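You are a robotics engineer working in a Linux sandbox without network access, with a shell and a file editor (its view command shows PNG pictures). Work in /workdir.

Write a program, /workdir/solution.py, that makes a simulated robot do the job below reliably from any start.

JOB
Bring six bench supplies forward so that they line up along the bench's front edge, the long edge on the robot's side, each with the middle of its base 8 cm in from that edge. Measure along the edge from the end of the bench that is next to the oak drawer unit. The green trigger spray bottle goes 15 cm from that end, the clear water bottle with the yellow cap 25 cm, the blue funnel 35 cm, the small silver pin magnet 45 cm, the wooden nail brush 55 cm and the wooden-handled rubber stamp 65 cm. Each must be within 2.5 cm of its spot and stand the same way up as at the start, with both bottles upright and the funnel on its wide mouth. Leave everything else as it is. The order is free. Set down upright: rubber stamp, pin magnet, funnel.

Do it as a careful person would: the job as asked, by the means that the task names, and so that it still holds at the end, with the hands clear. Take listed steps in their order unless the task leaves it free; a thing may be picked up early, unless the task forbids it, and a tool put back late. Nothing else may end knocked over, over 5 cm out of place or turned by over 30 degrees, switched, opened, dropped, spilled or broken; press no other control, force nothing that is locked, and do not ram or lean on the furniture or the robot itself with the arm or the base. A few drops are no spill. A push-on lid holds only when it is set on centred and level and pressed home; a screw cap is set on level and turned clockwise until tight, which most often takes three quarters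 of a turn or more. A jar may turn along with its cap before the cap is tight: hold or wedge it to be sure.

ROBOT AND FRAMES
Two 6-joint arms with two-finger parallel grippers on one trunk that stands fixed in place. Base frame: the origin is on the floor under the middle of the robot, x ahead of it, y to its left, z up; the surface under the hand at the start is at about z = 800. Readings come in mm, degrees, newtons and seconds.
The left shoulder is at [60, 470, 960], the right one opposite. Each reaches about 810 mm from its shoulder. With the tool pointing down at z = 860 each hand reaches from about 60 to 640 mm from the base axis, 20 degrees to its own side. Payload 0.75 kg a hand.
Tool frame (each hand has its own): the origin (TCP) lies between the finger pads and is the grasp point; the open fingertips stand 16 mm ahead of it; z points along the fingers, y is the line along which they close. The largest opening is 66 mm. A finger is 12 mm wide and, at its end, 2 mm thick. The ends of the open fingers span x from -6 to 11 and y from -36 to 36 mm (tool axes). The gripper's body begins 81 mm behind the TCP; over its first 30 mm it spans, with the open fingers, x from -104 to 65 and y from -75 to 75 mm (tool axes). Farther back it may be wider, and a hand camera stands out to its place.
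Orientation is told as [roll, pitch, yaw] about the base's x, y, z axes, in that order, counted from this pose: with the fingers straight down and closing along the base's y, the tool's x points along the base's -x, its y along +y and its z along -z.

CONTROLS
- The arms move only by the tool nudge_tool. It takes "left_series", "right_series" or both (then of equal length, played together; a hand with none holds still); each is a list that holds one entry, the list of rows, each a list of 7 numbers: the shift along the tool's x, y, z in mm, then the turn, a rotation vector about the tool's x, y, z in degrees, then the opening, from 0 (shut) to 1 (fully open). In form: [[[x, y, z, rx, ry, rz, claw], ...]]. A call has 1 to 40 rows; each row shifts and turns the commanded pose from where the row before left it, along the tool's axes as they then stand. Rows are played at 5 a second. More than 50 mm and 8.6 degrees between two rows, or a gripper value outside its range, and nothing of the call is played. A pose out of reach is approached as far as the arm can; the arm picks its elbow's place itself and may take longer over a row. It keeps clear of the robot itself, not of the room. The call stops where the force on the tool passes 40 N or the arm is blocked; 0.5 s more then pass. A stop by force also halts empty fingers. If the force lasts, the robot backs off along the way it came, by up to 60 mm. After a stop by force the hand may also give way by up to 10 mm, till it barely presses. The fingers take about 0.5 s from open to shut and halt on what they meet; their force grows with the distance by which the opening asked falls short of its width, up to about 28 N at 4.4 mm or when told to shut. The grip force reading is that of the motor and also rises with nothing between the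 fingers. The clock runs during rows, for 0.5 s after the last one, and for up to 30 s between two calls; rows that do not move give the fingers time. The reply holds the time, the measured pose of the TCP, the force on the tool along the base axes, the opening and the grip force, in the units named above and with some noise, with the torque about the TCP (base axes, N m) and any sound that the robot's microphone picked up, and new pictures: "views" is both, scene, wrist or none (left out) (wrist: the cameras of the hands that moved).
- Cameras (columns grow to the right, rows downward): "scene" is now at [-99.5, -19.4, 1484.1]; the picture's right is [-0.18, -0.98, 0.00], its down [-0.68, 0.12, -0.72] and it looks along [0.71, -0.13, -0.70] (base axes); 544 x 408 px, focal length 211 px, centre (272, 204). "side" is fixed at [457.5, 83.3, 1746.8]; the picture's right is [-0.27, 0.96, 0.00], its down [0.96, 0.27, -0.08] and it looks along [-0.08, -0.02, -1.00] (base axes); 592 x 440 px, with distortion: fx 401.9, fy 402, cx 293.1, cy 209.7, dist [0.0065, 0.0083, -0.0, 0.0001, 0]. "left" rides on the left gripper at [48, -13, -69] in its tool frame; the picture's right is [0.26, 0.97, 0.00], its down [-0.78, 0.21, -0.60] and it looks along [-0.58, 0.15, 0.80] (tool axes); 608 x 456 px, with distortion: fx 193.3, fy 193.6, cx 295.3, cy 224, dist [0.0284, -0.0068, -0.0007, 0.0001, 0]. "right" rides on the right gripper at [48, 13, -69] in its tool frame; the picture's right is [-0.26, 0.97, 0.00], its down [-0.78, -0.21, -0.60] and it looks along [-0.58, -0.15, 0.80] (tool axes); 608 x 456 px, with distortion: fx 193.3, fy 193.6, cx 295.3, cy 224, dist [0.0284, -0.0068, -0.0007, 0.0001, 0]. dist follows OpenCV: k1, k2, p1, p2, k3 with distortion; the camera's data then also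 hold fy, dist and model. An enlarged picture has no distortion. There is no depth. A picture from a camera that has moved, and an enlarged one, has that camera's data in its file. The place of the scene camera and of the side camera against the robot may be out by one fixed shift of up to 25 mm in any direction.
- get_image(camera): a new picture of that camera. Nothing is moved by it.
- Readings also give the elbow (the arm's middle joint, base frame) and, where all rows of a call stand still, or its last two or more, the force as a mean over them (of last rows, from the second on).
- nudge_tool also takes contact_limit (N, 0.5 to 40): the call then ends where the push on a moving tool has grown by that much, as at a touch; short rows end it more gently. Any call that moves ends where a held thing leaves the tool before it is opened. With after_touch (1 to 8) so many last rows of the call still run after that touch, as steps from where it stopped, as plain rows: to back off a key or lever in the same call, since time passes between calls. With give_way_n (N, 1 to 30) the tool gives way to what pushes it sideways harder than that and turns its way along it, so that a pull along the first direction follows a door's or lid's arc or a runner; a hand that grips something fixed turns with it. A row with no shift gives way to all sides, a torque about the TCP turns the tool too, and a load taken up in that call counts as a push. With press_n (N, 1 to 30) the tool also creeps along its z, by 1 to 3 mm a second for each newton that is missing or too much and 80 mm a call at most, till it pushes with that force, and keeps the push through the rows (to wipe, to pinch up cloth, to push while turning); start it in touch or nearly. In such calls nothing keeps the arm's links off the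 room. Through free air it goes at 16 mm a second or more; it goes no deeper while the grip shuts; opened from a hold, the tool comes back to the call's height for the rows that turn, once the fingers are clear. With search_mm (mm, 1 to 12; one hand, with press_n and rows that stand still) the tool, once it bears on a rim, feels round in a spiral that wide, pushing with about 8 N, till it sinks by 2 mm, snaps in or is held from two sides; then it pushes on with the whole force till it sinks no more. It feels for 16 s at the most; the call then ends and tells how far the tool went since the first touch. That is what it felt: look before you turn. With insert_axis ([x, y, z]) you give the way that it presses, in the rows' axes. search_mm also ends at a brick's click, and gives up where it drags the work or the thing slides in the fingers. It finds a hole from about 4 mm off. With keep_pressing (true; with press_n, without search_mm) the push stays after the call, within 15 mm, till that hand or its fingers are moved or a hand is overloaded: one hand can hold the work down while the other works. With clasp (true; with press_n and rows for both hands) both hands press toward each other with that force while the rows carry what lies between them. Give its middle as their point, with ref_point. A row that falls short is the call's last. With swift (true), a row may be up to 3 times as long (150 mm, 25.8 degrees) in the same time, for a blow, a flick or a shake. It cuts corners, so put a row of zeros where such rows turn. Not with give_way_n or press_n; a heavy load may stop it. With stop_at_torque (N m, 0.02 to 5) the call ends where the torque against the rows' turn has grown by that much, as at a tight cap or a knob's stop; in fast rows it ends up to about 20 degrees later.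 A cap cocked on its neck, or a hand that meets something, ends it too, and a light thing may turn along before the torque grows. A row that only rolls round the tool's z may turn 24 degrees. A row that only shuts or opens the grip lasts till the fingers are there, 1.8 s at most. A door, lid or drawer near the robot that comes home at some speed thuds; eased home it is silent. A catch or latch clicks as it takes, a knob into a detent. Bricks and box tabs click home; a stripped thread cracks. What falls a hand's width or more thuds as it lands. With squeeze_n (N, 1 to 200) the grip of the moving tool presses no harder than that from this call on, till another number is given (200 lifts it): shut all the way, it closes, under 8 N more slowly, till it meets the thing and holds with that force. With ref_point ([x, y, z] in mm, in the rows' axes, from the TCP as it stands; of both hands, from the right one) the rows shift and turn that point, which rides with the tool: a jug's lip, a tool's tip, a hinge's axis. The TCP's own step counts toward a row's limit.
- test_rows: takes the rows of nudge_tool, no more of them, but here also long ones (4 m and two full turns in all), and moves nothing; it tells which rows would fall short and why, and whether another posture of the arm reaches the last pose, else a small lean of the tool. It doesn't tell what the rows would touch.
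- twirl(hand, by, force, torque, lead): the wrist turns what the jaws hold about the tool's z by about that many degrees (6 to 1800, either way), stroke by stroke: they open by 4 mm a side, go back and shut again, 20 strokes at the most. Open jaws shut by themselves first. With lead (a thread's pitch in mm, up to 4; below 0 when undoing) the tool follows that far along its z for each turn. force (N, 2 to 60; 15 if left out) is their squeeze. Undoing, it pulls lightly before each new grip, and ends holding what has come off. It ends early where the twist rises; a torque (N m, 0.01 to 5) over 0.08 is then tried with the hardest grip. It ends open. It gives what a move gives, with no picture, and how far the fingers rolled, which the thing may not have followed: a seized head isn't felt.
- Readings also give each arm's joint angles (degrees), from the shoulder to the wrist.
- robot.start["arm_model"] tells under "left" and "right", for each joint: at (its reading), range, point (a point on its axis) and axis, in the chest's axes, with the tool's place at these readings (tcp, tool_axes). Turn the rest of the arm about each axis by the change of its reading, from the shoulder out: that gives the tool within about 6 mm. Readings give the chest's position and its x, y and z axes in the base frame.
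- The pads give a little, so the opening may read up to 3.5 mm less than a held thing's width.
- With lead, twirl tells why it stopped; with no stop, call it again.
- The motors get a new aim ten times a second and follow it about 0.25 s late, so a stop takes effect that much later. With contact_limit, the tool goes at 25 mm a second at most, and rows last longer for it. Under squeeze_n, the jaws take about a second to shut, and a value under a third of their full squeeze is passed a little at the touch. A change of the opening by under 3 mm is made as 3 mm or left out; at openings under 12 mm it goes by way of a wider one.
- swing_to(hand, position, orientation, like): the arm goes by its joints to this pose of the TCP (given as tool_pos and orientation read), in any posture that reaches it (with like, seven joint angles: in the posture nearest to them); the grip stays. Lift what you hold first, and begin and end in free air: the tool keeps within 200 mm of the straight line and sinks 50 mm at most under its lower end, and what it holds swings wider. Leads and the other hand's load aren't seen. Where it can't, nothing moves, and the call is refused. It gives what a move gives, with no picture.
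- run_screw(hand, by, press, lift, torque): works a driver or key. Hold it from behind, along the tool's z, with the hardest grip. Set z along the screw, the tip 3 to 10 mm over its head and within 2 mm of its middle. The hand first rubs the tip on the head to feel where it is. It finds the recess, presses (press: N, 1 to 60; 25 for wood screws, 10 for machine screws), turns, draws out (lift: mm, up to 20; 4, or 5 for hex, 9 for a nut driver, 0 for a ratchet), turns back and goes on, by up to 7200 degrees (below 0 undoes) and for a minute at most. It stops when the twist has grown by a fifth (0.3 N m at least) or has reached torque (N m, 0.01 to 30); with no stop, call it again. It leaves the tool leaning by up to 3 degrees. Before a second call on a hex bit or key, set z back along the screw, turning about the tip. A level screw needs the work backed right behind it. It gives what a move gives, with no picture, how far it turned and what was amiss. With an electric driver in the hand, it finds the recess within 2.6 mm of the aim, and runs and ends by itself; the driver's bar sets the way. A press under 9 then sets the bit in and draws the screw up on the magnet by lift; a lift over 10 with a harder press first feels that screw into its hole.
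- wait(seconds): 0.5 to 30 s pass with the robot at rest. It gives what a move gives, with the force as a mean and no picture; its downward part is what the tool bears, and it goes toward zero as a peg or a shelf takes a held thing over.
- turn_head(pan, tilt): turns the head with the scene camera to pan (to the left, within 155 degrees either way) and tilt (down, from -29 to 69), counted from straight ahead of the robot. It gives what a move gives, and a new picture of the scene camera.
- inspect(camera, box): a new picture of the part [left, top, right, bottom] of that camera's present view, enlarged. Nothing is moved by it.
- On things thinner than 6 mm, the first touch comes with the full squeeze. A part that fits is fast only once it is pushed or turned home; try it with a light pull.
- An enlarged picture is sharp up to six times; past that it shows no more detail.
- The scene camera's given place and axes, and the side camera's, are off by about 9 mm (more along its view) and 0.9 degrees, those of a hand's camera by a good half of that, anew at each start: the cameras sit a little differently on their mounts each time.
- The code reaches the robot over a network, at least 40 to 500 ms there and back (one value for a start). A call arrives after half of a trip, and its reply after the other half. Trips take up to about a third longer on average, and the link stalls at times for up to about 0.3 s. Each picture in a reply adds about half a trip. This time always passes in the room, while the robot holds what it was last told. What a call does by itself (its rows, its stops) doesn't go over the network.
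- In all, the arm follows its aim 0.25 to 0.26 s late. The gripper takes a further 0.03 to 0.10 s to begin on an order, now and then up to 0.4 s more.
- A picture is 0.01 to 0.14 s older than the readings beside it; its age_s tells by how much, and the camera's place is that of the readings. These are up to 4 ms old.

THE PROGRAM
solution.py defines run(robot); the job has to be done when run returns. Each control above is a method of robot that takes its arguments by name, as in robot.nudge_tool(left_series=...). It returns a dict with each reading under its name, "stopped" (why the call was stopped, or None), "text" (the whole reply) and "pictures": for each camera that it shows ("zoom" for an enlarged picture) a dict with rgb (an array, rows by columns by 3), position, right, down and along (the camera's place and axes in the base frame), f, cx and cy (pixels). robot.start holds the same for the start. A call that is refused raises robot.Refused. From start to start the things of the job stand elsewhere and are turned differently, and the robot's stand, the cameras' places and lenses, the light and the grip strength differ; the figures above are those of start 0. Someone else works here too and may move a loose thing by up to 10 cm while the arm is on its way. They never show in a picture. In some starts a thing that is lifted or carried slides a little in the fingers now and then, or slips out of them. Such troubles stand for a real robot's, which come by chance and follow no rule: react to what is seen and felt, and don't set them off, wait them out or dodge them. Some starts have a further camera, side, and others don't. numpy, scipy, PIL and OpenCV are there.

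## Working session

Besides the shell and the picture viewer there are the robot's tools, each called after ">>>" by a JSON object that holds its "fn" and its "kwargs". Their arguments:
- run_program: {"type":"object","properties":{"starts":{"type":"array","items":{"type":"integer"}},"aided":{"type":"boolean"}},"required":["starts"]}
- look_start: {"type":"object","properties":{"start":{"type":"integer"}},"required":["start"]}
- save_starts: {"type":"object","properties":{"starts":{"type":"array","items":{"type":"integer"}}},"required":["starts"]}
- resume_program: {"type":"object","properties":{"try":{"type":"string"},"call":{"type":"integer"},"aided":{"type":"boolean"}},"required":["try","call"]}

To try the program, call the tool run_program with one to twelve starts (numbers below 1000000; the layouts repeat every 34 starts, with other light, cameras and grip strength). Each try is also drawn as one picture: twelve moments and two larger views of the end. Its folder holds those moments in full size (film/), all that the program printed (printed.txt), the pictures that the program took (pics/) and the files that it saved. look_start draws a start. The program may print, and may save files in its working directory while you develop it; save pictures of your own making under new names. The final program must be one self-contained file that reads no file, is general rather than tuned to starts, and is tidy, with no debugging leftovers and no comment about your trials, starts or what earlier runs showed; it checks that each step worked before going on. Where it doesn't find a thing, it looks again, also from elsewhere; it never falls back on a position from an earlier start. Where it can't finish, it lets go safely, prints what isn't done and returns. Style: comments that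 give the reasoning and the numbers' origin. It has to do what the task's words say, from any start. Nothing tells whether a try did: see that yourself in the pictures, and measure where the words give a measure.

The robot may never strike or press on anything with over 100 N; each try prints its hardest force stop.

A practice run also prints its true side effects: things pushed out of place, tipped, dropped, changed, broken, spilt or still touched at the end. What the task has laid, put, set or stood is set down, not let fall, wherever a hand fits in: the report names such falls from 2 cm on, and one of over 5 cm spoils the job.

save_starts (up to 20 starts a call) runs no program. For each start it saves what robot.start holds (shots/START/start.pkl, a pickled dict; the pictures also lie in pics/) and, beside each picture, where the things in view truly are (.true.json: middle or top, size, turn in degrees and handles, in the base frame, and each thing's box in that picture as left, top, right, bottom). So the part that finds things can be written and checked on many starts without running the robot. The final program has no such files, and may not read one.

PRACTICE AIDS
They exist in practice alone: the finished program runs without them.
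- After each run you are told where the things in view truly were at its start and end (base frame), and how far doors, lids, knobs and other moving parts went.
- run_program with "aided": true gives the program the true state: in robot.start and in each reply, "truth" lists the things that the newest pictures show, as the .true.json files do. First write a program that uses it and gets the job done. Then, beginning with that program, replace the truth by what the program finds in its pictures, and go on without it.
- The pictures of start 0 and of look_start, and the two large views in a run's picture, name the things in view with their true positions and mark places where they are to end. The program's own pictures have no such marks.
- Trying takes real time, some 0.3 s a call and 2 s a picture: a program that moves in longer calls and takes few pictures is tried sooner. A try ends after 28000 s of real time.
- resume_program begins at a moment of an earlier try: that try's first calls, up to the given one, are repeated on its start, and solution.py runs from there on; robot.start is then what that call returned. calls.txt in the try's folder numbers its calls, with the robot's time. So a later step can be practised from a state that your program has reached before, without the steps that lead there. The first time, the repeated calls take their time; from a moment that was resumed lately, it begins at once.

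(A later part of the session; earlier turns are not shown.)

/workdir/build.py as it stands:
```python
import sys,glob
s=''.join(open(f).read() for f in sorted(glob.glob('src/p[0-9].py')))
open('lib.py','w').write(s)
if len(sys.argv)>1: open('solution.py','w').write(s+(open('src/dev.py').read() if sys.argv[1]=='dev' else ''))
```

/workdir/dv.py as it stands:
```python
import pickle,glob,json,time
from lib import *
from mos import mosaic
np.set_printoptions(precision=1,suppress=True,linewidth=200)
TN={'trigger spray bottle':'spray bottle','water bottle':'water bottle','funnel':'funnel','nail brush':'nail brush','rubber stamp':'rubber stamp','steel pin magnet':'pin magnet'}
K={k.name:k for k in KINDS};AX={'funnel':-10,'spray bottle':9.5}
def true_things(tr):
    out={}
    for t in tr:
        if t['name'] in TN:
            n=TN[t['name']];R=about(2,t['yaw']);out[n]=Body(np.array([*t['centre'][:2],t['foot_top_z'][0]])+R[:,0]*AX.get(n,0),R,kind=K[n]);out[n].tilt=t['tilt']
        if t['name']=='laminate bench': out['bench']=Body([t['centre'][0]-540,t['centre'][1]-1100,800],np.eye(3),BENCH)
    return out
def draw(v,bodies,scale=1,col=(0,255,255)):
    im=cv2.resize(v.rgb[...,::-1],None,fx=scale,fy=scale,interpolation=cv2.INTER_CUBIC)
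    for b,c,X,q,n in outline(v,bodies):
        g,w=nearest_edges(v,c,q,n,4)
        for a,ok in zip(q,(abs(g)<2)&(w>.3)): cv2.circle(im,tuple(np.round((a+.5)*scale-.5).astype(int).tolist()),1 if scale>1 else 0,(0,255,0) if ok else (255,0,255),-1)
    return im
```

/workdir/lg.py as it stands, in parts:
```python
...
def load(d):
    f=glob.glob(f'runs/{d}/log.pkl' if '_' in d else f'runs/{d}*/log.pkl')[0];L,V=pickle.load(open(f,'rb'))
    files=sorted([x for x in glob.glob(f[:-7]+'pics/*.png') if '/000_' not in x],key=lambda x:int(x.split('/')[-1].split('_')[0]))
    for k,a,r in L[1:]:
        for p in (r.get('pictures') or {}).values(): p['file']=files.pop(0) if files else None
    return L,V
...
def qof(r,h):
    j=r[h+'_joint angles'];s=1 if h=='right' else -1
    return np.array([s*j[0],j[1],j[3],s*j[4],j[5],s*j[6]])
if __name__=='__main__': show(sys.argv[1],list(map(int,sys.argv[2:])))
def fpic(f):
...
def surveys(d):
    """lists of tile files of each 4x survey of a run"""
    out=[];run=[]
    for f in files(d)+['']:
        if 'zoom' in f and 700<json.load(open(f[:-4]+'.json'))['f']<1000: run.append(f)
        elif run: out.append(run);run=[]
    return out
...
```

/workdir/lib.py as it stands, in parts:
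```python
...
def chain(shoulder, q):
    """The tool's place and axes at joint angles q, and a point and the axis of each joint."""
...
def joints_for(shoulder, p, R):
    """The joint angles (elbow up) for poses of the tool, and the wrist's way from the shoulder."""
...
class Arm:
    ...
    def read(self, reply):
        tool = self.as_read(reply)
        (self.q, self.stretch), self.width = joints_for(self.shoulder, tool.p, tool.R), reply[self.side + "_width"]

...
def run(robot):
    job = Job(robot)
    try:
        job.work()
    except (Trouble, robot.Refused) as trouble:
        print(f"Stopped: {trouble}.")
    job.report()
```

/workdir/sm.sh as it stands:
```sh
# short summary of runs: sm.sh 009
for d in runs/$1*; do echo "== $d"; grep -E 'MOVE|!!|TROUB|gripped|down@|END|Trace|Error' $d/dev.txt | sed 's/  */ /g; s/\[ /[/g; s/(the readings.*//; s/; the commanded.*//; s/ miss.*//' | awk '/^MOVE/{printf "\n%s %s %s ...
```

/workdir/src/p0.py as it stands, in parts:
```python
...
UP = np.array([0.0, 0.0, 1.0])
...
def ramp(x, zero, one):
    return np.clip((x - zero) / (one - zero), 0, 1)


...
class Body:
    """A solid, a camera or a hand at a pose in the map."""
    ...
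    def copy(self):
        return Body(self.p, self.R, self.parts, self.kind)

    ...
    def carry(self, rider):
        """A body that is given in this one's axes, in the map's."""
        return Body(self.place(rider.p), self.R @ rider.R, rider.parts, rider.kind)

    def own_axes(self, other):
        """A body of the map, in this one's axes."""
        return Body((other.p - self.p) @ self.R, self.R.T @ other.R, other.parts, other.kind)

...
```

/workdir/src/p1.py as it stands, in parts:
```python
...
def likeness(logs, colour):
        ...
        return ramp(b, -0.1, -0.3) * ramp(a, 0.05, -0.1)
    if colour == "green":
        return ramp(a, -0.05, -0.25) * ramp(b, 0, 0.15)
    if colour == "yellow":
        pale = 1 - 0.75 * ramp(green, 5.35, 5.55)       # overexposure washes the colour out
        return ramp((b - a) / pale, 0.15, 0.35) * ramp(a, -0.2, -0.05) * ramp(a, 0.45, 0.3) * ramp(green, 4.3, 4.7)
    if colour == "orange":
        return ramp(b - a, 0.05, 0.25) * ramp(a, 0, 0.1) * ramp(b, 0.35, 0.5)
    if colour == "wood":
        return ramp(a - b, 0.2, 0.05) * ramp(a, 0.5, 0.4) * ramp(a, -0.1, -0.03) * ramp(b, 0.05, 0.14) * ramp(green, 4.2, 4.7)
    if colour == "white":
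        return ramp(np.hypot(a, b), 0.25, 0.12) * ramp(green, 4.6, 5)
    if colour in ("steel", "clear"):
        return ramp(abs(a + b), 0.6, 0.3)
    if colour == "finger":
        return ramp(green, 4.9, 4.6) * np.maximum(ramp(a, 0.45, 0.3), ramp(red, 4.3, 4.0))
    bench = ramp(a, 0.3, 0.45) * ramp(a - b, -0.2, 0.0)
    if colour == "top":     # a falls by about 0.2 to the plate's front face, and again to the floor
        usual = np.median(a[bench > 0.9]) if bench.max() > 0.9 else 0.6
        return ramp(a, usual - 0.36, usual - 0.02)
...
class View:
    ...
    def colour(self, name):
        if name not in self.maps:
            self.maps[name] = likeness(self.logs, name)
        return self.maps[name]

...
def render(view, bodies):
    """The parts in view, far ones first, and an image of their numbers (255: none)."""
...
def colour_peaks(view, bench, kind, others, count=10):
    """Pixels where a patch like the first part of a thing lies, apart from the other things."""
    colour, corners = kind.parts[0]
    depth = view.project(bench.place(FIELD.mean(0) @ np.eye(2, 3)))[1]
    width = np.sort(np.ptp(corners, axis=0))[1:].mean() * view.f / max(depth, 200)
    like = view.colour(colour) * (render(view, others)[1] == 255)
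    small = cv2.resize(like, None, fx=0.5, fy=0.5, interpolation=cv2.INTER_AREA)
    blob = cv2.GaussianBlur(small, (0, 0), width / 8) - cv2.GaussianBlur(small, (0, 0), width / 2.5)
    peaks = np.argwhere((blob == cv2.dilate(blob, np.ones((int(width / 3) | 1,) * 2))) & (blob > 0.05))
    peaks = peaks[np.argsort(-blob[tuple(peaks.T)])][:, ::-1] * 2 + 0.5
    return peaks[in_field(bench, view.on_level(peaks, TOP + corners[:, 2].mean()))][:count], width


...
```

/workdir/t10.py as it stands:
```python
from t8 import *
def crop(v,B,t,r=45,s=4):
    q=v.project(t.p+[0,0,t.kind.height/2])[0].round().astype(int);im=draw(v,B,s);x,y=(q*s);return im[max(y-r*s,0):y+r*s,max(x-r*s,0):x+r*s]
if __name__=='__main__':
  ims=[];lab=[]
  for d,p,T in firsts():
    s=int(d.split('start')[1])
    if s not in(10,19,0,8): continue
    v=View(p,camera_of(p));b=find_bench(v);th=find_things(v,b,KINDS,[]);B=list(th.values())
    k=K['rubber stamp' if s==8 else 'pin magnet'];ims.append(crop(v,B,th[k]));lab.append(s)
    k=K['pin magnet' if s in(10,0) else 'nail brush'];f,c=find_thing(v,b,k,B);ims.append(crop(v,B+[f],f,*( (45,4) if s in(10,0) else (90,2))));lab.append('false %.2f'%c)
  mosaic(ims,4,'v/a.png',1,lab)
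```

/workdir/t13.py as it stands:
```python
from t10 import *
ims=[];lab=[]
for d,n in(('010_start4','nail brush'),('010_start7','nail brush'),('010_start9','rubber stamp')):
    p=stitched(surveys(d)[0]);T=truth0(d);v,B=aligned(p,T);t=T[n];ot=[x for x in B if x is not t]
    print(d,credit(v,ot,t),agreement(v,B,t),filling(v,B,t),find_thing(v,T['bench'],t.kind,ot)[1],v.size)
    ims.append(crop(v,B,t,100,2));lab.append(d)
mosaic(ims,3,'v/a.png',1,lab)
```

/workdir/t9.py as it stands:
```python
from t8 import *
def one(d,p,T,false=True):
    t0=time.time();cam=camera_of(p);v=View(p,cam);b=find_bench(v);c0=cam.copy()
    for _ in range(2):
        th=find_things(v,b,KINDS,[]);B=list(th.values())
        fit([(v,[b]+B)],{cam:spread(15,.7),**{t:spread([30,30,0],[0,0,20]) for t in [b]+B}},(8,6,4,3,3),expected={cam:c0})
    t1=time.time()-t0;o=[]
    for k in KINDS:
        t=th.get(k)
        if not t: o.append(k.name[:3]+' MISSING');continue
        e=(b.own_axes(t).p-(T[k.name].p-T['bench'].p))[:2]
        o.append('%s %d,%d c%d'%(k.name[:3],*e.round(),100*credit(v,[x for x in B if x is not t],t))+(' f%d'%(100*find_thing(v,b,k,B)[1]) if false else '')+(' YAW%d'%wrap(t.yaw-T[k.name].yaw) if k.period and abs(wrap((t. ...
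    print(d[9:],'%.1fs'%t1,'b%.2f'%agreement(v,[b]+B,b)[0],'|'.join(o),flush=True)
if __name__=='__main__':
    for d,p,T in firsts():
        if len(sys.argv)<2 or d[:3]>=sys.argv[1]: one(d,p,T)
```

```bash
cd /workdir && python3 - <<'E'
s=open('lg.py').read()
s=s.replace("    out=[];run=[]\n","    out=[];run=[];f0=json.load(open(f'runs/{d}/pics/000_scene.json'))['f'] if glob.glob(f'runs/{d}/pics/000_scene.json') else 211\n").replace("700<json.load(open(f[:-4]+'.json'))['f']<1000","3.3<json.load(open(f[:-4]+'.json'))['f']/f0<4.7")
open('lg.py','w').write(s)
E
ls runs/010_start7/pics | head -5; python3 t13.py
```

```text
000_left.json
000_left.png
000_right.json
000_right.png
000_scene.json
010_start4 0.4892265015178601 (np.float64(0.7406632277936299), 134) (np.float64(0.43026244800570324), np.float64(0.004258783435349306), np.float64(4241.0)) 0.5843628236426222 [1600  800]
010_start7 0.30583684989575965 (np.float64(0.6080172591941434), 171) (np.float64(0.3515034279628107), np.float64(0.0019399497941223502), np.float64(6840.0)) 0.4490364896938389 [1600 1192]
010_start9 0.7886059239669335 (np.float64(0.7886059239669335), 121) (np.float64(0.8394367460756427), np.float64(0.009340662419720636), np.float64(2373.0)) 0.12507077909820152 [1600  800]
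```

View /workdir/v/a.png

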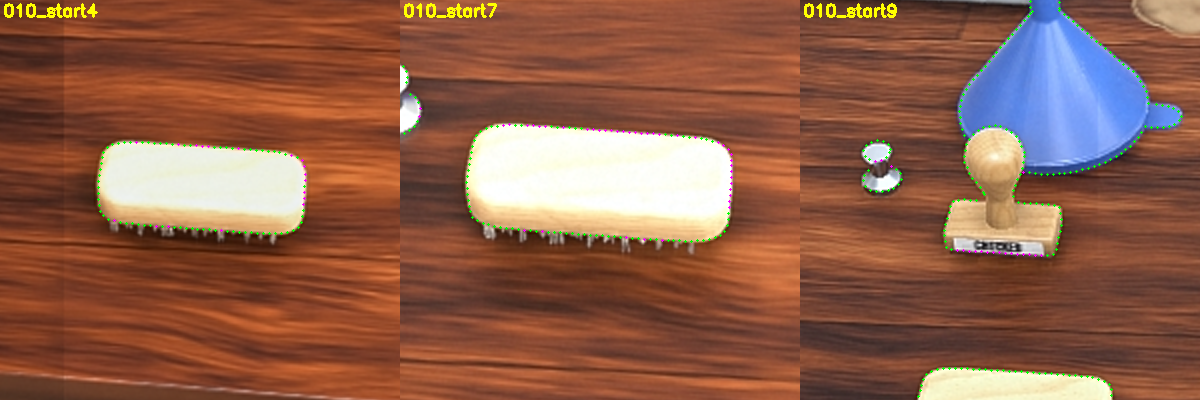

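```bash
cd /workdir && cat > ed.py <<'E'
def sub(f,a,b,c=1):
    f='src/%s.py'%f if '.' not in f else f
    s=open(f).read();assert a in s,(f,a);open(f,'w').write(s.replace(a,b,c))
def between(f,a,b,new):
    f='src/%s.py'%f if '.' not in f else f
    s=open(f).read();i=s.index(a);j=s.index(b,i);open(f,'w').write(s[:i]+new+s[j:])
E
python3 - <<'E'
from ed import *
between('p1','    if colour == "wood":','    if colour == "white":','''    if colour == "wood":
        warm = np.maximum(ramp(b, 0.05, 0.14), 0.8 * ramp(green, 5.45, 5.53))      # or washed out
        return warm * ramp(a - b, 0.2, 0.05) * ramp(a, 0.5, 0.4) * ramp(a, -0.1, -0.03) * ramp(green, 4.2, 4.7)
''')
sub('p1','''    like = view.colour(colour) * (render(view, others)[1] == 255)
''','''    like, (drawn, labels) = view.colour(colour).copy(), render(view, others)
    for number, (_, _, own, *_) in enumerate(drawn):
        mask = labels == number
        like[mask] *= 1 - view.colour(own)[mask] if own else 0
''')
sub('p1','a thing lies, apart from the other things."""','a thing lies that no other thing accounts for."""')
E
python3 build.py && python3 t9.py
```

```text
10 3.9s b0.92 spr 0,0 c92 f0|wat 0,-1 c86 f13|fun 1,-1 c96 f0|rub 0,-1 c79 f24|nai 0,-1 c92 f51|pin 0,-1 c85 f31
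19 3.6s b0.82 spr 1,2 c82 f0|wat 0,1 c84 f17|fun -1,0 c91 f0|rub -1,0 c93 f26|nai 0,1 c87 f61|pin -2,0 c89 f37
2 4.9s b0.89 spr -3,2 c86 f0|wat -3,0 c87 f14|fun -4,-1 c88 f0 YAW106|rub -5,-3 c80 f16|nai -1,0 c93 f52|pin -2,-1 c85 f35
23 4.1s b0.92 spr -3,1 c73 f0|wat -1,0 c77 f11|fun -2,-1 c97 f0|rub -1,0 c82 f21|nai -1,-1 c95 f57|pin -1,0 c80 f29
3 4.8s b0.94 spr 1,2 c78 f0|wat 1,1 c87 f9|fun 0,1 c96 f0|rub -1,1 c80 f20|nai 0,1 c92 f64|pin -1,1 c85 f30
8 3.2s b0.92 spr 1,1 c88 f0|wat 1,1 c89 f7|fun 1,0 c93 f0|rub 0,0 c87 f24|nai 0,1 c94 f64|pin 0,1 c88 f35
0 3.8s b0.82 spr 0,1 c81 f0|wat 0,0 c85 f20|fun 0,0 c93 f0|rub 0,0 c95 f31|nai 0,1 c92 f64|pin -1,0 c91 f30
1 4.7s b0.84 spr -1,1 c86 f0|wat -1,0 c84 f10|fun -1,-1 c91 f0|rub -1,-1 c95 f25|nai 0,0 c92 f51|pin -1,0 c89 f34
22 5.1s b0.88 spr -1,-1 c72 f0|wat 0,-2 c87 f23|fun 0,-1 c93 f0|rub 1,1 c90 f0|nai 0,-1 c92 f49|pin 0,0 c88 f27
5 4.3s b0.85 spr 1,2 c84 f0|wat 1,2 c86 f13|fun 0,1 c94 f0|rub -2,0 c83 f31|nai 0,1 c93 f60|pin 0,1 c78 f25
11 4.7s b0.93 spr 0,2 c85 f0|wat -1,1 c81 f3|fun -2,0 c96 f0|rub -1,0 c80 f16|nai -1,2 c96 f66|pin -3,-1 c87 f34
12 4.3s b0.82 spr 1,1 c75 f0|wat 1,0 c88 f18|fun 1,0 c95 f0|rub 0,0 c83 f48|nai 1,0 c92 f61|pin 0,0 c74 f32
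4 3.0s b0.77 spr -3,1 c85 f0|wat -3,0 c87 f20|fun -3,-1 c94 f0|rub -3,-2 c84 f27|nai -1,0 c89 f57|pin -1,0 c88 f37
6 3.6s b0.86 spr 2,2 c78 f0|wat 0,2 c81 f15|fun -1,0 c97 f0|rub -2,0 c86 f47|nai 0,1 c89 f54|pin -1,0 c88 f47
7 5.7s b0.87 spr 0,1 c67 f0|wat -1,0 c83 f6|fun -1,-1 c96 f0|rub -2,-2 c80 f18|nai 0,-1 c93 f45|pin -1,-1 c76 f34
9 4.2s b0.84 spr 1,2 c86 f0|wat 0,1 c87 f10|fun -2,0 c97 f0|rub -2,0 c79 f33|nai 0,1 c94 f71|pin -3,-1 c86 f34
```

```bash
cd /workdir && sed -n '/MOVE@176/,/MOVE@255/p' runs/010_start6/dev.txt | sed 's/  */ /g; s/\[ /[/g; s/(the readings.*//' | cut -c1-200
```

```text
MOVE@176 t277 water bottle left [633.3 54.8 1007. -60. 70. ] -> [407.1 -52.8 1037. -90. 70. ] cost 8.9
 look@183 l d [0.1 0.1 0.5] [-0.1 0. -0. ] agree 0.9 0.5 - 0.2 - - - target d[0.4 0. ] cr0.54 
 look@185 l d [0.1 0.1 0.1] [0. -0.1 -0. ] agree 0.8 0.6 - 0.0 - - - target d[0. -0.2] cr0.59 
 look@187 l d [-0. 0. 0.1] [-0. -0. -0.] agree 0.8 0.4 - - - - - target d[0.1 -0.2] cr0.35 
 gripped w 27.3 miss [0.3 -0.9 -0.9]
!! call 190 stopped in row 3 (left hand): the force on the tool passed its limit at 40 N 
 TROUBLE in drive the left arm stopped (stopped in row 3 (left hand): the force on the tool passed its limit at 40 N 
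 TROUBLE in settle the left arm stopped (stopped in row 3 (left hand): the force on the tool passed its limit at 40 N 
!! call 191 stopped in row 4 (left hand): the force on the tool passed its limit at 40 N 
 TROUBLE in drive the left arm stopped (stopped in row 4 (left hand): the force on the tool passed its limit at 40 N 
 settle 2.0: 3.2 -> 3.2 in 5
 down@199 z 0.1 calls 9
survey@208 spray [83 146] e[3 1] water [300 350] e[1 1] funne [84 356] e[1 2] rubbe [82 650] e[0 1] nail [243 319] e[0 0] pin m [80 455] e[0 2] clutter 343
MOVE@208 t328 water bottle left [625.7 55.5 1007. -60. 70. ] -> [407.1 -52.8 1122. -90. 70. ] cost 13.4
 settle 5.0: 12.6 -> 1.6 in 1
 look@216 l d [0.5 -0.1 0.8] [-0.1 -0.2 0. ] agree 0.8 - 0.3 - - - 0.6 target d[0.1 0.2] cr0.59 
 look@218 l d [0.8 0.1 0.7] [-0.1 0.2 -0. ] agree 0.8 - 0.2 - - - 0.6 target d[0.5 0.3] cr0.60 
 settle 3.0: 3.2 -> 2.2 in 2
 look@222 l d [0.1 -0.1 -0.2] [-0. -0. -0.] agree 0.8 - - - - - 0.4 target d[-0.1 0. ] cr0.34 
 settle 1.5: 1.6 -> 0.7 in 5
 gripped w 28.1 miss [0.3 0.1 0.7]
 settle 4.0: 9.9 -> 3.6 in 3
 look@233 l d [-0.2 0.1 0.2] [0.1 0. -0. ] agree - - - - - - held d[-1.3 -0. -0.9] lean1.5 z113.0 w28.1 true e[0.8 2.3] z111.0 lean1
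 look@237 l d [0. -0.3 0.3] [-0.1 -0.2 -0.2] agree 0.8 - - - - - held d[-1.4 -0.1 0.2] lean2.8 z116.6 w28.1 true e[2.6 1.7] z113.0 lean1
 settle 3.0: 4.6 -> 0.6 in 1
 look@240 l d [0. 1.7 0.3] [0. -0. -0.1] agree 0.9 - 0.5 - - - held d[-0.8 -0.1 0.5] lean2.6 z30.3 w28.1 true e[2.5 2.4] z25.0 lean1
 settle 2.0: 3.6 -> 0.9 in 4
 down@246 z 4.2 calls 2
survey@255 spray [83 146] e[3 1] water [76 242] e[2 2] funne [84 356] e[1 2] rubbe [82 650] e[0 1] nail [243 319] e[0 0] pin m [80 455] e[0 2] clutter 373
MOVE@255 t407 nail brush left [569.4 24. 825. -70. 40. ] -> [404.4 253.2 855. 10. 40. ] cost 6.0
```

```bash
cd /workdir && cat > t14.py <<'E'
from lg import *
L,V=load(sys.argv[1]);h=sys.argv[2];sh=np.array([60,470*(1 if h=='left' else -1),960.])
D={d[0]:d for d in pickle.load(open(f'runs/{sys.argv[1]}/drives.pkl','rb'))}
for i in range(int(sys.argv[3]),int(sys.argv[4])):
    n,k,r=L[i]
    if n!='nudge_tool': continue
    q=qof(r,h);p,R,pts,ax=chain(sh,q)
    print(i,len(k[h+'_series'][0]),'q',q,'st%d'%np.linalg.norm(pts[3]-sh),'F',np.array(r[h+'_wrist_force']),'z',r[h+'_tool_pos'][2],'lag',(D[i][4]-D[i][5]) if i in D else '', 'STOP' if r['stopped'] else '')
E
python3 t14.py 010_start6 left 180 240 | sed 's/  */ /g; s/\[ /[/g'
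```

```text
181 5 q [-24.7 26. 77. -71.8 34.7 83.1] st509 F [-18.1 6.9 -2.7] z 1065.0 lag [0.1 -0.1 0.3 0.1 0.4 -0.5] 
182 5 q [-24.8 25.9 77. -71.5 34.4 82.7] st509 F [18.8 -7. 0. ] z 1064.9 lag [0.1 1.9 -0.5 -0.2 0.5 -0.2] 
183 1 q [-24.8 25.9 77. -71.5 34.4 82.7] st509 F [17.5 -6.9 -0.4] z 1064.9 lag 
184 10 q [-27.5 34.5 68.9 -71. 31.6 81.8] st531 F [-19.1 10.6 -1.4] z 1031.8 lag [0.1 -0.3 0.3 0.5 0.5 -0.8] 
185 1 q [-27.6 34.5 68.8 -71. 31.6 81.8] st531 F [-17.3 10.4 0.1] z 1032.0 lag 
186 9 q [-29.6 42.5 59.9 -69.3 30. 79.5] st552 F [-18.2 11.2 1.2] z 1005.0 lag [0.1 -0.1 0.1 0.9 0.5 -0.7] 
187 1 q [-29.6 42.5 59.8 -69.3 30. 79.5] st552 F [-17.3 9.9 1.5] z 1005.2 lag 
188 3 q [-29.6 42.7 59.6 -69.4 30. 79.5] st552 F [-19. 11.3 2.1] z 1005.2 lag 
189 7 q [-29.6 42.6 56.3 -62.2 32. 70.9] st559 F [5. -3.8 -11.6] z 1019.5 lag [0. 3.4 -0.2 1.3 0.6 -0.9] 
190 3 q [-29.6 42.6 56.6 -62.4 31.9 71.1] st559 F [-1.5 0.8 -1.1] z 1017.3 lag STOP
191 5 q [-29.6 42.6 57.4 -62. 31.2 72.1] st557 F [-10. 5.3 -2. ] z 1011.5 lag STOP
192 5 q [-29.6 42.6 57.6 -63.1 31. 73. ] st557 F [-16.2 7.6 -2.2] z 1011.5 lag [0.1 -0.1 0.2 0.1 0.3 0. ] 
193 3 q [-29.6 42.6 57.4 -63.1 31.2 72.7] st557 F [-23.8 10.9 -3.5] z 1012.3 lag [0. -0.1 0.5 0.2 -0.1 -0.4] 
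194 3 q [-29.8 42.7 57.3 -63.1 31.2 72.5] st557 F [-17.7 9.3 -4.7] z 1012.5 lag [0. -0.1 0.7 -0.1 -0.3 0.1] 
195 3 q [-29.8 42.7 57.2 -63.7 31.6 73. ] st558 F [-22.6 12. -3.3] z 1013.5 lag [0. -0.1 0.8 -0.4 -0.1 0.3] 
196 4 q [-30.5 42.6 56.9 -64.5 31.9 73.1] st558 F [11. -6.2 -12.6] z 1017.6 lag [0.2 3.5 0.4 -0. 0.1 -0. ] 
197 3 q [-29.9 42.6 57.1 -62.7 31.4 72.2] st558 F [31.8 -16.4 -9.2] z 1014.5 lag [-0.1 3.5 -0.7 0.3 0.5 -0.7] 
198 7 q [-29.5 43.1 58.1 -65.8 31.2 75. ] st556 F [6.8 -3.6 3.9] z 1006.0 lag [0. -0.1 -0.8 -0.4 0.9 -0.1] 
199 5 q [-29.6 43.1 58.6 -67.8 30.3 76.6] st555 F [18. -7. 6.] z 1005.9 lag [0.1 -0.3 -0.6 -1.7 0.1 0.7] 
200 3 q [-29.6 43. 58.6 -67.7 30.2 76.7] st555 F [-2.5 2. -0.4] z 1006.0 lag 
201 14 q [-24.9 24.4 75.1 -68.1 35. 79.4] st514 F [20.2 -10.9 -0.1] z 1089.5 lag [0. 1.5 -0.6 -0.6 0. -0.1] 
202 24 q [-2.3 -31.8 113.7 -8.2 38.3 9.6] st379 F [11.8 -0.8 6.1] z 1190.2 lag [1.4 0.1 0.2 -3. -0.4 2. ] 
209 3 q [-2.2 -32. 114. -8.1 38.4 9.6] st378 F [7.7 -0.7 2.1] z 1188.5 lag 
210 20 q [-24.9 21.6 80.9 -72.1 32.9 82.4] st497 F [-16.9 6.9 -2.7] z 1083.5 lag [0.2 -0.9 0.4 -0.8 -0.1 0. ] 
213 5 q [-25.2 24.3 79.7 -72.9 33.7 84.7] st501 F [-15.8 7.5 -2.4] z 1064.4 lag [0.1 -1. 0.7 -1. -0.1 0.5] 
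214 5 q [-26.3 24.4 79.4 -70.4 33.5 82.3] st502 F [-15.6 8.5 -2.2] z 1061.6 lag [0.1 -0.9 0.5 -0.7 0.3 -0. ] 
215 3 q [-25.3 24.5 78.9 -71.3 33.5 82.7] st503 F [-17.9 7.1 -1.7] z 1065.0 lag [-0.1 -0.8 0.1 0.4 0.4 -1.1] 
216 1 q [-25.3 24.6 78.9 -71.3 33.5 82.7] st503 F [-16.5 6.4 -1.4] z 1065.2 lag 
217 10 q [-27.8 33.1 71.4 -74. 31.1 84.8] st524 F [-17.5 10.6 0.6] z 1033.7 lag [0.2 -0.9 0.2 0.1 0.5 -0.8] 
218 1 q [-27.8 33.1 71.2 -74. 31. 84.8] st525 F [-17.3 10.2 -0.6] z 1034.1 lag 
219 3 q [-27.8 33.2 71.2 -75.3 30.5 86.2] st525 F [3.9 -1. 2.3] z 1036.7 lag [0.1 0.2 -0.4 -1.2 0.3 0.6] 
220 3 q [-27.9 33.2 71.4 -73.5 30.5 86.7] st524 F [12.4 -5.4 2.7] z 1031.9 lag [0.1 0.3 -0.7 -0.3 0.3 -0.2] 
221 9 q [-29.9 40.9 62.9 -72.1 29.2 82.2] st545 F [-8. 5.9 3.4] z 1005.7 lag [0.1 -0.6 -0.3 -0.1 0.5 -0.4] 
222 1 q [-29.9 40.9 62.9 -72.1 29.2 82.2] st545 F [-7.1 4.4 3.1] z 1005.7 lag 
223 3 q [-29.9 40.9 63. -71.5 29.2 81.6] st545 F [12. -6.8 0.1] z 1003.6 lag [0.1 0.7 -1.3 0.5 0.4 -1.1] 
224 3 q [-29.9 40.9 64.1 -73. 29. 83.2] st542 F [12. -7.6 -0.7] z 997.3 lag [-0.1 1.1 -0.7 -0.6 0.2 -0.1] 
225 3 q [-29.8 40.8 63.8 -72.4 28.9 82.5] st543 F [-3.6 1.1 -6.1] z 999.5 lag [-0. 1.4 0.1 -0.4 0.3 -0.3] 
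226 3 q [-29.8 40.8 63.5 -72.2 29.4 82.4] st544 F [0.8 -1.9 -7.1] z 1002.5 lag [-0.1 1.8 -0.1 -0.1 0.3 -0.6] 
227 3 q [-29.8 40.6 63.5 -72.4 29.1 82.5] st544 F [22.9 -11.2 -3.4] z 1006.0 lag [0.1 1.9 -0.8 -0.7 0.5 -0.1] 
228 3 q [-29.9 40.4 63.7 -72.6 28.9 82.8] st543 F [18.6 -9.2 -0.6] z 1006.4 lag 
229 18 q [-29.9 38.9 45.6 -46.7 39.1 51.5] st579 F [-28.5 14.4 -12.5] z 1113.3 lag [0.1 -0. 0.3 -0.1 0.1 -0.2] 
230 3 q [-29.9 38.9 45.1 -47. 39.5 51.9] st579 F [13.2 -7.6 -3.4] z 1117.9 lag [0.1 2.4 0.2 -0.3 0.4 0.1] 
231 3 q [-29.9 38.8 45. -47. 39.5 51.9] st579 F [13. -7.4 -6.2] z 1118.8 lag [0.2 2.9 0. -0.2 0.2 -0. ] 
232 3 q [-29.9 38.3 45.7 -47.2 39.5 52.1] st578 F [31.4 -17.6 1.1] z 1119.9 lag [0.1 2.9 -0.4 -0.4 0.1 0.1] 
233 1 q [-29.9 38.3 45.7 -47.2 39.6 52.1] st578 F [21.3 -11.8 -3.8] z 1120.1 lag 
236 19 q [-46.2 25. 67.7 -61.7 45.7 73.2] st534 F [-14. 14.1 -7.6] z 1118.9 lag [0. -0.1 0.1 0.7 -0.2 -0.3] 
237 1 q [-46.2 25. 67.7 -61.8 45.7 73.2] st534 F [-9.5 9.5 -6. ] z 1119.1 lag 
238 11 q [-46.6 27.9 79.4 -77.3 40.2 93.2] st502 F [3. -1.7 2.5] z 1035.4 lag [-0. -0.4 -0.7 1. 0.1 -0.4] 
239 3 q [-46.6 28. 80. -77.6 40.2 93.4] st500 F [2.9 -2.4 3.1] z 1030.6 lag [-0.1 -0.5 -0.5 0.7 -0.7 -0.3] 
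```

```bash
cd /workdir && cat > t15.py <<'E'
from lg import *
rows=[]
for f in sorted(glob.glob('runs/*/drives.pkl')):
    d=f.split('/')[1];L,V=pickle.load(open(f[:-10]+'log.pkl','rb'))
    for i,side,q0,path,q,cmd,sense,held,learn in pickle.load(open(f,'rb')):
        if not learn: continue
        sh=np.array([60,470*(1 if side=='left' else -1),960.]);p,R,pts,ax=chain(sh,q)
        P=np.vstack([q0,path]);dq=np.diff(P,axis=0);run=np.zeros(6)
        for j in range(6):
            for x in dq[::-1,j]:
                if x*(2*sense[j]-1)<-0.01: break
                run[j]+=abs(x)
        rows.append(dict(d=d,i=i,side=side,q=q,lag=q-cmd,sense=sense,run=run,held=held,p=p,pts=pts,ax=ax,R=R,F=np.array(L[i][2][side+'_wrist_force']),T=np.array(L[i][2][side+'_wrist_torque']),err=q-path[-1],n=len(path),last=abs(dq[-2:]).sum(0),moved=q-q0))
pickle.dump(rows,open('/tmp/rows.pkl','wb'))
if __name__=='__main__':
    # stiffness
    for j in range(6):
        tau=np.array([r['ax'][j]@(np.cross((r['p']-r['pts'][j])/1000,r['F'])+r['T']) for r in rows]);lag=np.array([r['lag'][j] for r in rows])
        k=tau@lag/(lag@lag);print(j,'k %.2f Nm/deg'%k,'res %.2f'%np.std(tau-k*lag))
    import matplotlib;matplotlib.use('Agg');import matplotlib.pyplot as pl
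    fig,A=pl.subplots(2,3,figsize=(13,7))
    for j,a in enumerate(A.ravel()):
        for r in rows:
            if r['run'][j]>1.5:
                x=np.linalg.norm((r['pts'][3]-r['pts'][0])[:2]) if j<2 else np.linalg.norm((r['p']-r['pts'][2])[:2]) if j==2 else r['q'][j]
                a.plot(x,r['lag'][j],'o' if r['held'] and 'bottle' in r['held'] else '.',color='rb'[r['sense'][j]],ms=4,mfc='none' if r['held'] and 'bottle' in r['held'] else None)
        a.grid()
    pl.tight_layout();pl.savefig('v/a.png',dpi=90)
E
python3 t15.py
```

```text
0 k -0.11 Nm/deg res 1.06
1 k 1.43 Nm/deg res 1.85
2 k 4.39 Nm/deg res 2.77
3 k 0.04 Nm/deg res 0.47
4 k -0.23 Nm/deg res 2.29
5 k 0.00 Nm/deg res 0.05Traceback (most recent call last):
  File "/workdir/t15.py", line 20, in <module>
    import matplotlib;matplotlib.use('Agg');import matplotlib.pyplot as pl
    ^^^^^^^^^^^^^^^^^
ModuleNotFoundError: No module named 'matplotlib'
```

```bash
cd /workdir && cat > t16.py <<'E'
from lg import *
rows=pickle.load(open('/tmp/rows.pkl','rb'))
W,H=430,330;im=np.full((2*H,3*W,3),255,np.uint8)
for j in range(6):
    ox,oy=(j%3)*W,(j//3)*H;P=[]
    for r in rows:
        if r['run'][j]>1.5:
            x=np.linalg.norm((r['pts'][3]-r['pts'][0])[:2]) if j<3 else r['q'][j]
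            P.append((x,r['lag'][j],r['sense'][j],bool(r['held'] and 'bottle' in r['held'])))
    P=np.array(P);lo,hi=P[:,0].min(),P[:,0].max()
    for y in range(-4,5): cv2.line(im,(ox,oy+H//2-y*36),(ox+W-10,oy+H//2-y*36),(200,200,200) if y else (0,0,0),1)
    for x,y,s,h in P: cv2.circle(im,(int(ox+10+(x-lo)/(hi-lo)*(W-30)),int(oy+H/2-y*36)),4 if h else 1,(255,0,0) if s else (0,0,255),1 if h else -1)
    cv2.putText(im,'j%d %d..%d'%(j,lo,hi),(ox+5,oy+14),0,.5,(0,0,0))
cv2.imwrite('v/a.png',im)
E
python3 t16.py
```

```text
(no output)
```

View /workdir/v/a.png

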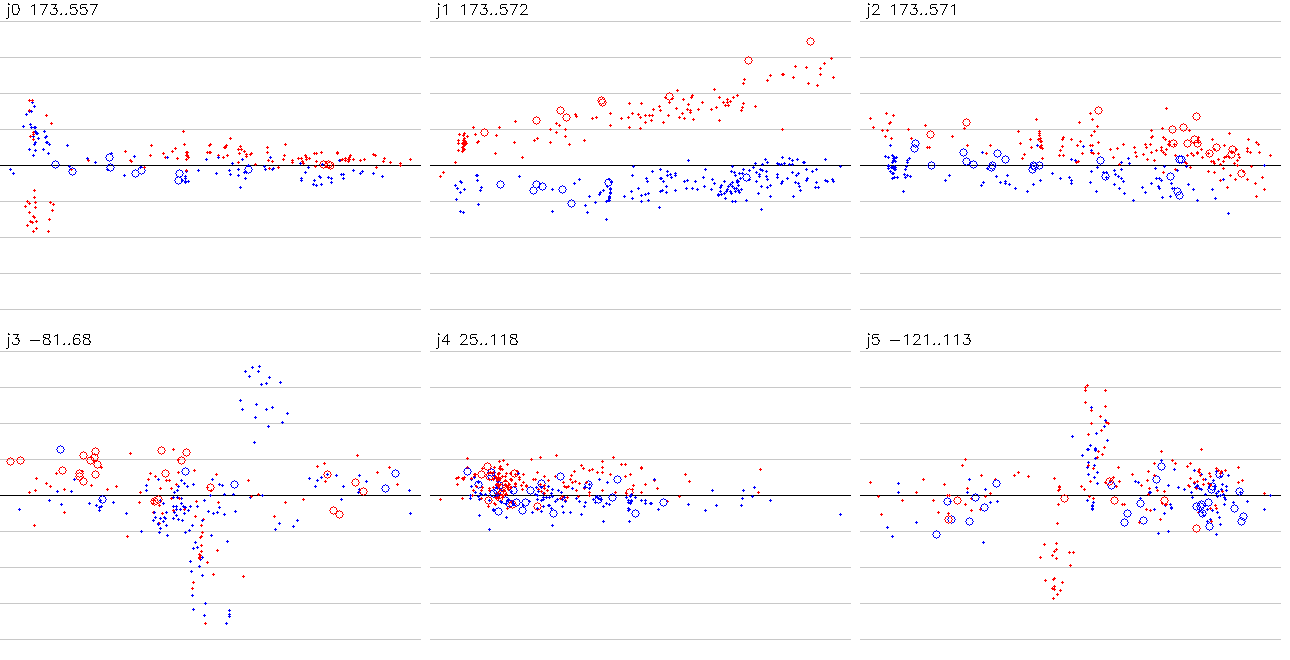

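```bash
cd /workdir && python3 - <<'E'
from lg import *
L,V=load('010_start6');print(L[181][2]['text'][:900]);print(list(L[181][2]))
for s in range(0,40,4):
    st=pickle.load(open(f'shots/{s}/start.pkl','rb'));print(s,[ (st[h+'_tool_pos'],st[h+'_orientation']) for h in('left','right')])
E
```

```text
time: 288.2
left_tool_pos: [586.6, 108.8, 1065.0]
left_orientation: [1.7, -69.1, -61.9]
left_wrist_force: [-18.1, 6.9, -2.7]
left_wrist_torque: [0.12, -0.16, 0.37]
left_width: 62.0
left_grip_force: 0.0
left_joint angles: [24.7, 26.0, 0.0, 77.0, 71.8, 34.7, -83.1]
left_elbow: [228.0, 392.9, 1204.0]
right_tool_pos: [426.1, -450.0, 1177.4]
right_orientation: [7.7, -58.1, 0.1]
right_wrist_force: [0.1, -0.2, -0.4]
right_wrist_torque: [0.03, 0.01, 0.02]
right_width: 55.0
right_grip_force: 0.1
right_joint angles: [-2.0, -30.3, 0.0, 114.0, 15.1, 39.4, -13.0]
right_elbow: [-40.0, -467.0, 1248.8]
left joints allow a turn about the tool's z of: [90.0, -260.0]
chest position: [-0.0, -0.1, 960.2]
chest axes: [[1.0, 0.0, 0.0], [0.0, 1.0, 0.0], [0.0, 0.0, 1.0]]
head pan, tilt: [5.1, 48.0]
['stopped', 'text', 'time', 'left_tool_pos', 'left_orientation', 'left_wrist_force', 'left_wrist_torque', 'left_width', 'left_grip_force', 'left_joint angles', 'left_elbow', 'right_tool_pos', 'right_orientation', 'right_wrist_force', 'right_wrist_torque', 'right_width', 'right_grip_force', 'right_joint angles', 'right_elbow', "left joints allow a turn about the tool's z of", 'chest position', 'chest axes', 'head pan, tilt', 'truth', 'pictures']
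0 [([304.4, 181.6, 1076.6], [0.5, 0.4, -0.1]), ([347.2, -68.5, 1017.0], [-0.6, 0.4, 0.1])]
4 [([357.8, 216.8, 1047.5], [0.3, 0.4, 0.0]), ([279.7, -75.8, 1080.6], [-0.6, 0.2, 0.0])]
8 [([344.0, 300.6, 1063.3], [0.4, 0.6, -0.1]), ([348.8, -60.2, 1017.0], [-0.7, 0.4, 0.1])]
12 [([309.9, 281.8, 1131.6], [0.3, 0.3, 0.0]), ([353.5, -16.2, 1017.0], [-0.6, 0.4, 0.1])]
16 [([298.3, 191.9, 1094.1], [0.6, 0.4, 0.0]), ([326.2, -137.6, 1017.9], [-0.6, 0.5, 0.0])]
20 [([411.3, 340.7, 1068.1], [0.3, 0.6, -0.1]), ([289.8, -6.9, 1017.0], [-0.7, 0.4, 0.1])]
24 [([410.7, 226.0, 1018.6], [0.4, 0.5, -0.1]), ([344.8, -78.3, 1017.8], [-0.5, 0.5, 0.1])]
28 [([320.5, 151.4, 1057.2], [0.5, 0.5, -0.1]), ([270.1, -105.7, 1081.6], [-0.7, 0.4, 0.1])]
32 [([264.5, 118.8, 1068.2], [0.5, 0.4, 0.0]), ([343.6, -84.1, 1017.3], [-0.6, 0.4, 0.0])]
36 [([369.6, 196.2, 1018.2], [0.5, 0.5, -0.1]), ([333.7, -117.5, 1018.1], [-0.5, 0.4, 0.1])]
```

```bash
cd /workdir && cat > t17.py <<'E'
from lg import *
from scipy.optimize import least_squares
rows=pickle.load(open('/tmp/rows.pkl','rb'));rows=[r for r in rows if not(r['d']=='010_start6' and r['side']=='left' and r['i']>189)]
Q0={}
for d in {r['d'] for r in rows}:
    L,V=pickle.load(open(f'runs/{d}/log.pkl','rb'))
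    class F: start=dict(L[0][2])
    for h in('left','right'):
        R=Rotation.from_euler('xyz',L[0][2][h+'_orientation'],degrees=True).as_matrix()*[-1,1,-1];Q0[d,h]=Body(L[0][2][h+'_tool_pos'],R)
SH={h:np.array([60,470*(1 if h=='left' else -1),960.]) for h in('left','right')}
def lags(x):
    out=[]
    for r in rows:
        sh=SH[r['side']];c0=Q0[r['d'],r['side']];rad=c0.p-sh;rad[2]=0;rad/=np.linalg.norm(rad)
        t0=Body(c0.p+rad*x[0]+UP*x[1],np.diag([-1,1,-1.]))
        c=t0.carry(c0.own_axes(Body(*chain(sh,r['q']-r['lag'])[:2])));out.append(r['q']-joints_for(sh,c.p,c.R)[0])
    return np.array(out)
long=np.array([r['run']>1.5 for r in rows]);S=np.array([r['sense'] for r in rows]);reach=np.array([np.linalg.norm((r['pts'][3]-r['pts'][0])[:2]) for r in rows])
def res(x):
    l=lags(x);o=[]
    for j in(0,3,5):
        for s in(0,1):
            m=long[:,j]&(S[:,j]==s);o.append(l[m,j]-l[m,j].mean())
    return np.concatenate(o)
x=least_squares(res,[0,2.]).x;print(x,res(x).std());l=lags(x)
for r,a in zip(rows,l): r['lag']=a
pickle.dump(rows,open('/tmp/rows2.pkl','wb'))
E
python3 t17.py && sed -i 's/rows.pkl/rows2.pkl/' t16.py && python3 t16.py
```

```text
[-3.5  5.7] 0.4215643450962695
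```

View /workdir/v/a.png

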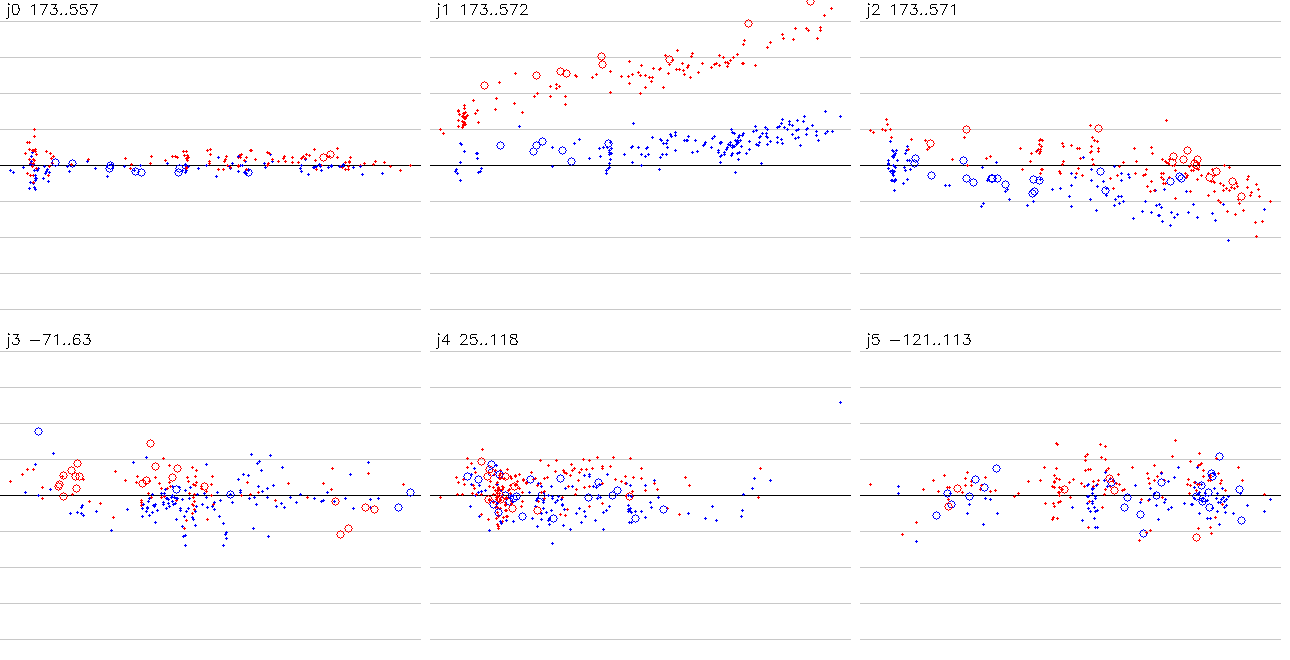

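```bash
cd /workdir && cat > t18.py <<'E'
exec(open('t17.py').read().split('def res')[0])
np.set_printoptions(precision=2)
heavy=np.array([bool(r['held'] and 'bottle' in r['held']) for r in rows])*1.
fore=np.array([np.linalg.norm((r['p']-r['pts'][2])[:2]) for r in rows])
def res(x,show=False):
    l=lags(x);o=[]
    for j in range(6):
        for s in(0,1):
            m=long[:,j]&(S[:,j]==s);A=np.c_[np.ones(len(l)),heavy,reach/500] if j==1 else np.c_[np.ones(len(l)),heavy]
            c=np.linalg.lstsq(A[m],l[m,j],rcond=None)[0];e=l[m,j]-A[m]@c;o.append(e*[3,3,2,.5,1,.3][j])
            if show: print(j,s,c,'sd %.2f'%e.std(),m.sum())
    return np.concatenate(o)
x=least_squares(res,[0,2.]).x;print(x);res(x,True)
E
python3 t18.py
```

```text
[-1.66  3.45]
0 0 [0.13 0.02] sd 0.28 119
0 1 [-0.04 -0.07] sd 0.19 95
1 0 [-0.09  0.58  2.92] sd 0.25 127
1 1 [-0.58  0.07  0.83] sd 0.26 184
2 0 [0.14 0.2 ] sd 0.42 159
2 1 [-0.5   0.22] sd 0.40 125
3 0 [0.11 0.37] sd 0.54 93
3 1 [-0.12  0.43] sd 0.65 137
4 0 [ 0.47 -0.02] sd 0.37 182
4 1 [0.05 0.24] sd 0.43 130
5 0 [ 0.24 -0.35] sd 0.59 139
5 1 [-0.09 -0.15] sd 0.41 119
```

```bash
cd /workdir && cat > t19.py <<'E'
exec(open('t17.py').read().split('def lags')[0])
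np.set_printoptions(precision=2)
for (d,h),c0 in sorted(Q0.items())[:8]:
    sh=SH[h];rad=c0.p-sh;rad[2]=0;rad/=np.linalg.norm(rad)
    print(d,h,joints_for(sh,c0.p,c0.R)[0]-joints_for(sh,c0.p-1.66*rad+3.45*UP,np.diag([-1,1,-1.]))[0],joints_for(sh,c0.p,c0.R)[0]-joints_for(sh,c0.p+3.45*UP,np.diag([-1,1,-1.]))[0])
E
python3 t19.py
```

```text
010_start11 left [-0.03  0.65 -0.2   0.06  0.04  0.07] [-0.03  0.32  0.23  0.06 -0.06  0.07]
010_start11 right [ 0.03  0.67 -0.33 -0.07  0.19  0.02] [ 0.03  0.27  0.28 -0.07 -0.01  0.02]
010_start12 left [-0.04  0.44  0.2   0.06 -0.23 -0.02] [-0.04  0.13  0.54  0.06 -0.25 -0.02]
010_start12 right [-0.    1.95 -2.98  0.01  1.76 -0.1 ] [-0.    0.94 -1.08  0.01  0.87 -0.1 ]
010_start4 left [ 0.02  0.67 -0.22 -0.03  0.04  0.02] [ 0.02  0.35  0.21 -0.03 -0.06  0.02]
010_start4 right [ 0.05  0.78 -0.52 -0.12  0.36  0.03] [ 0.05  0.36  0.11 -0.12  0.14  0.03]
010_start6 left [-0.05  0.62 -0.08  0.1   0.04 -0.04] [-0.05  0.3   0.31  0.1  -0.03 -0.04]
010_start6 right [ 0.04  1.01 -0.92 -0.1   0.72  0.14] [ 0.04  0.63 -0.32 -0.1   0.5   0.14]
```

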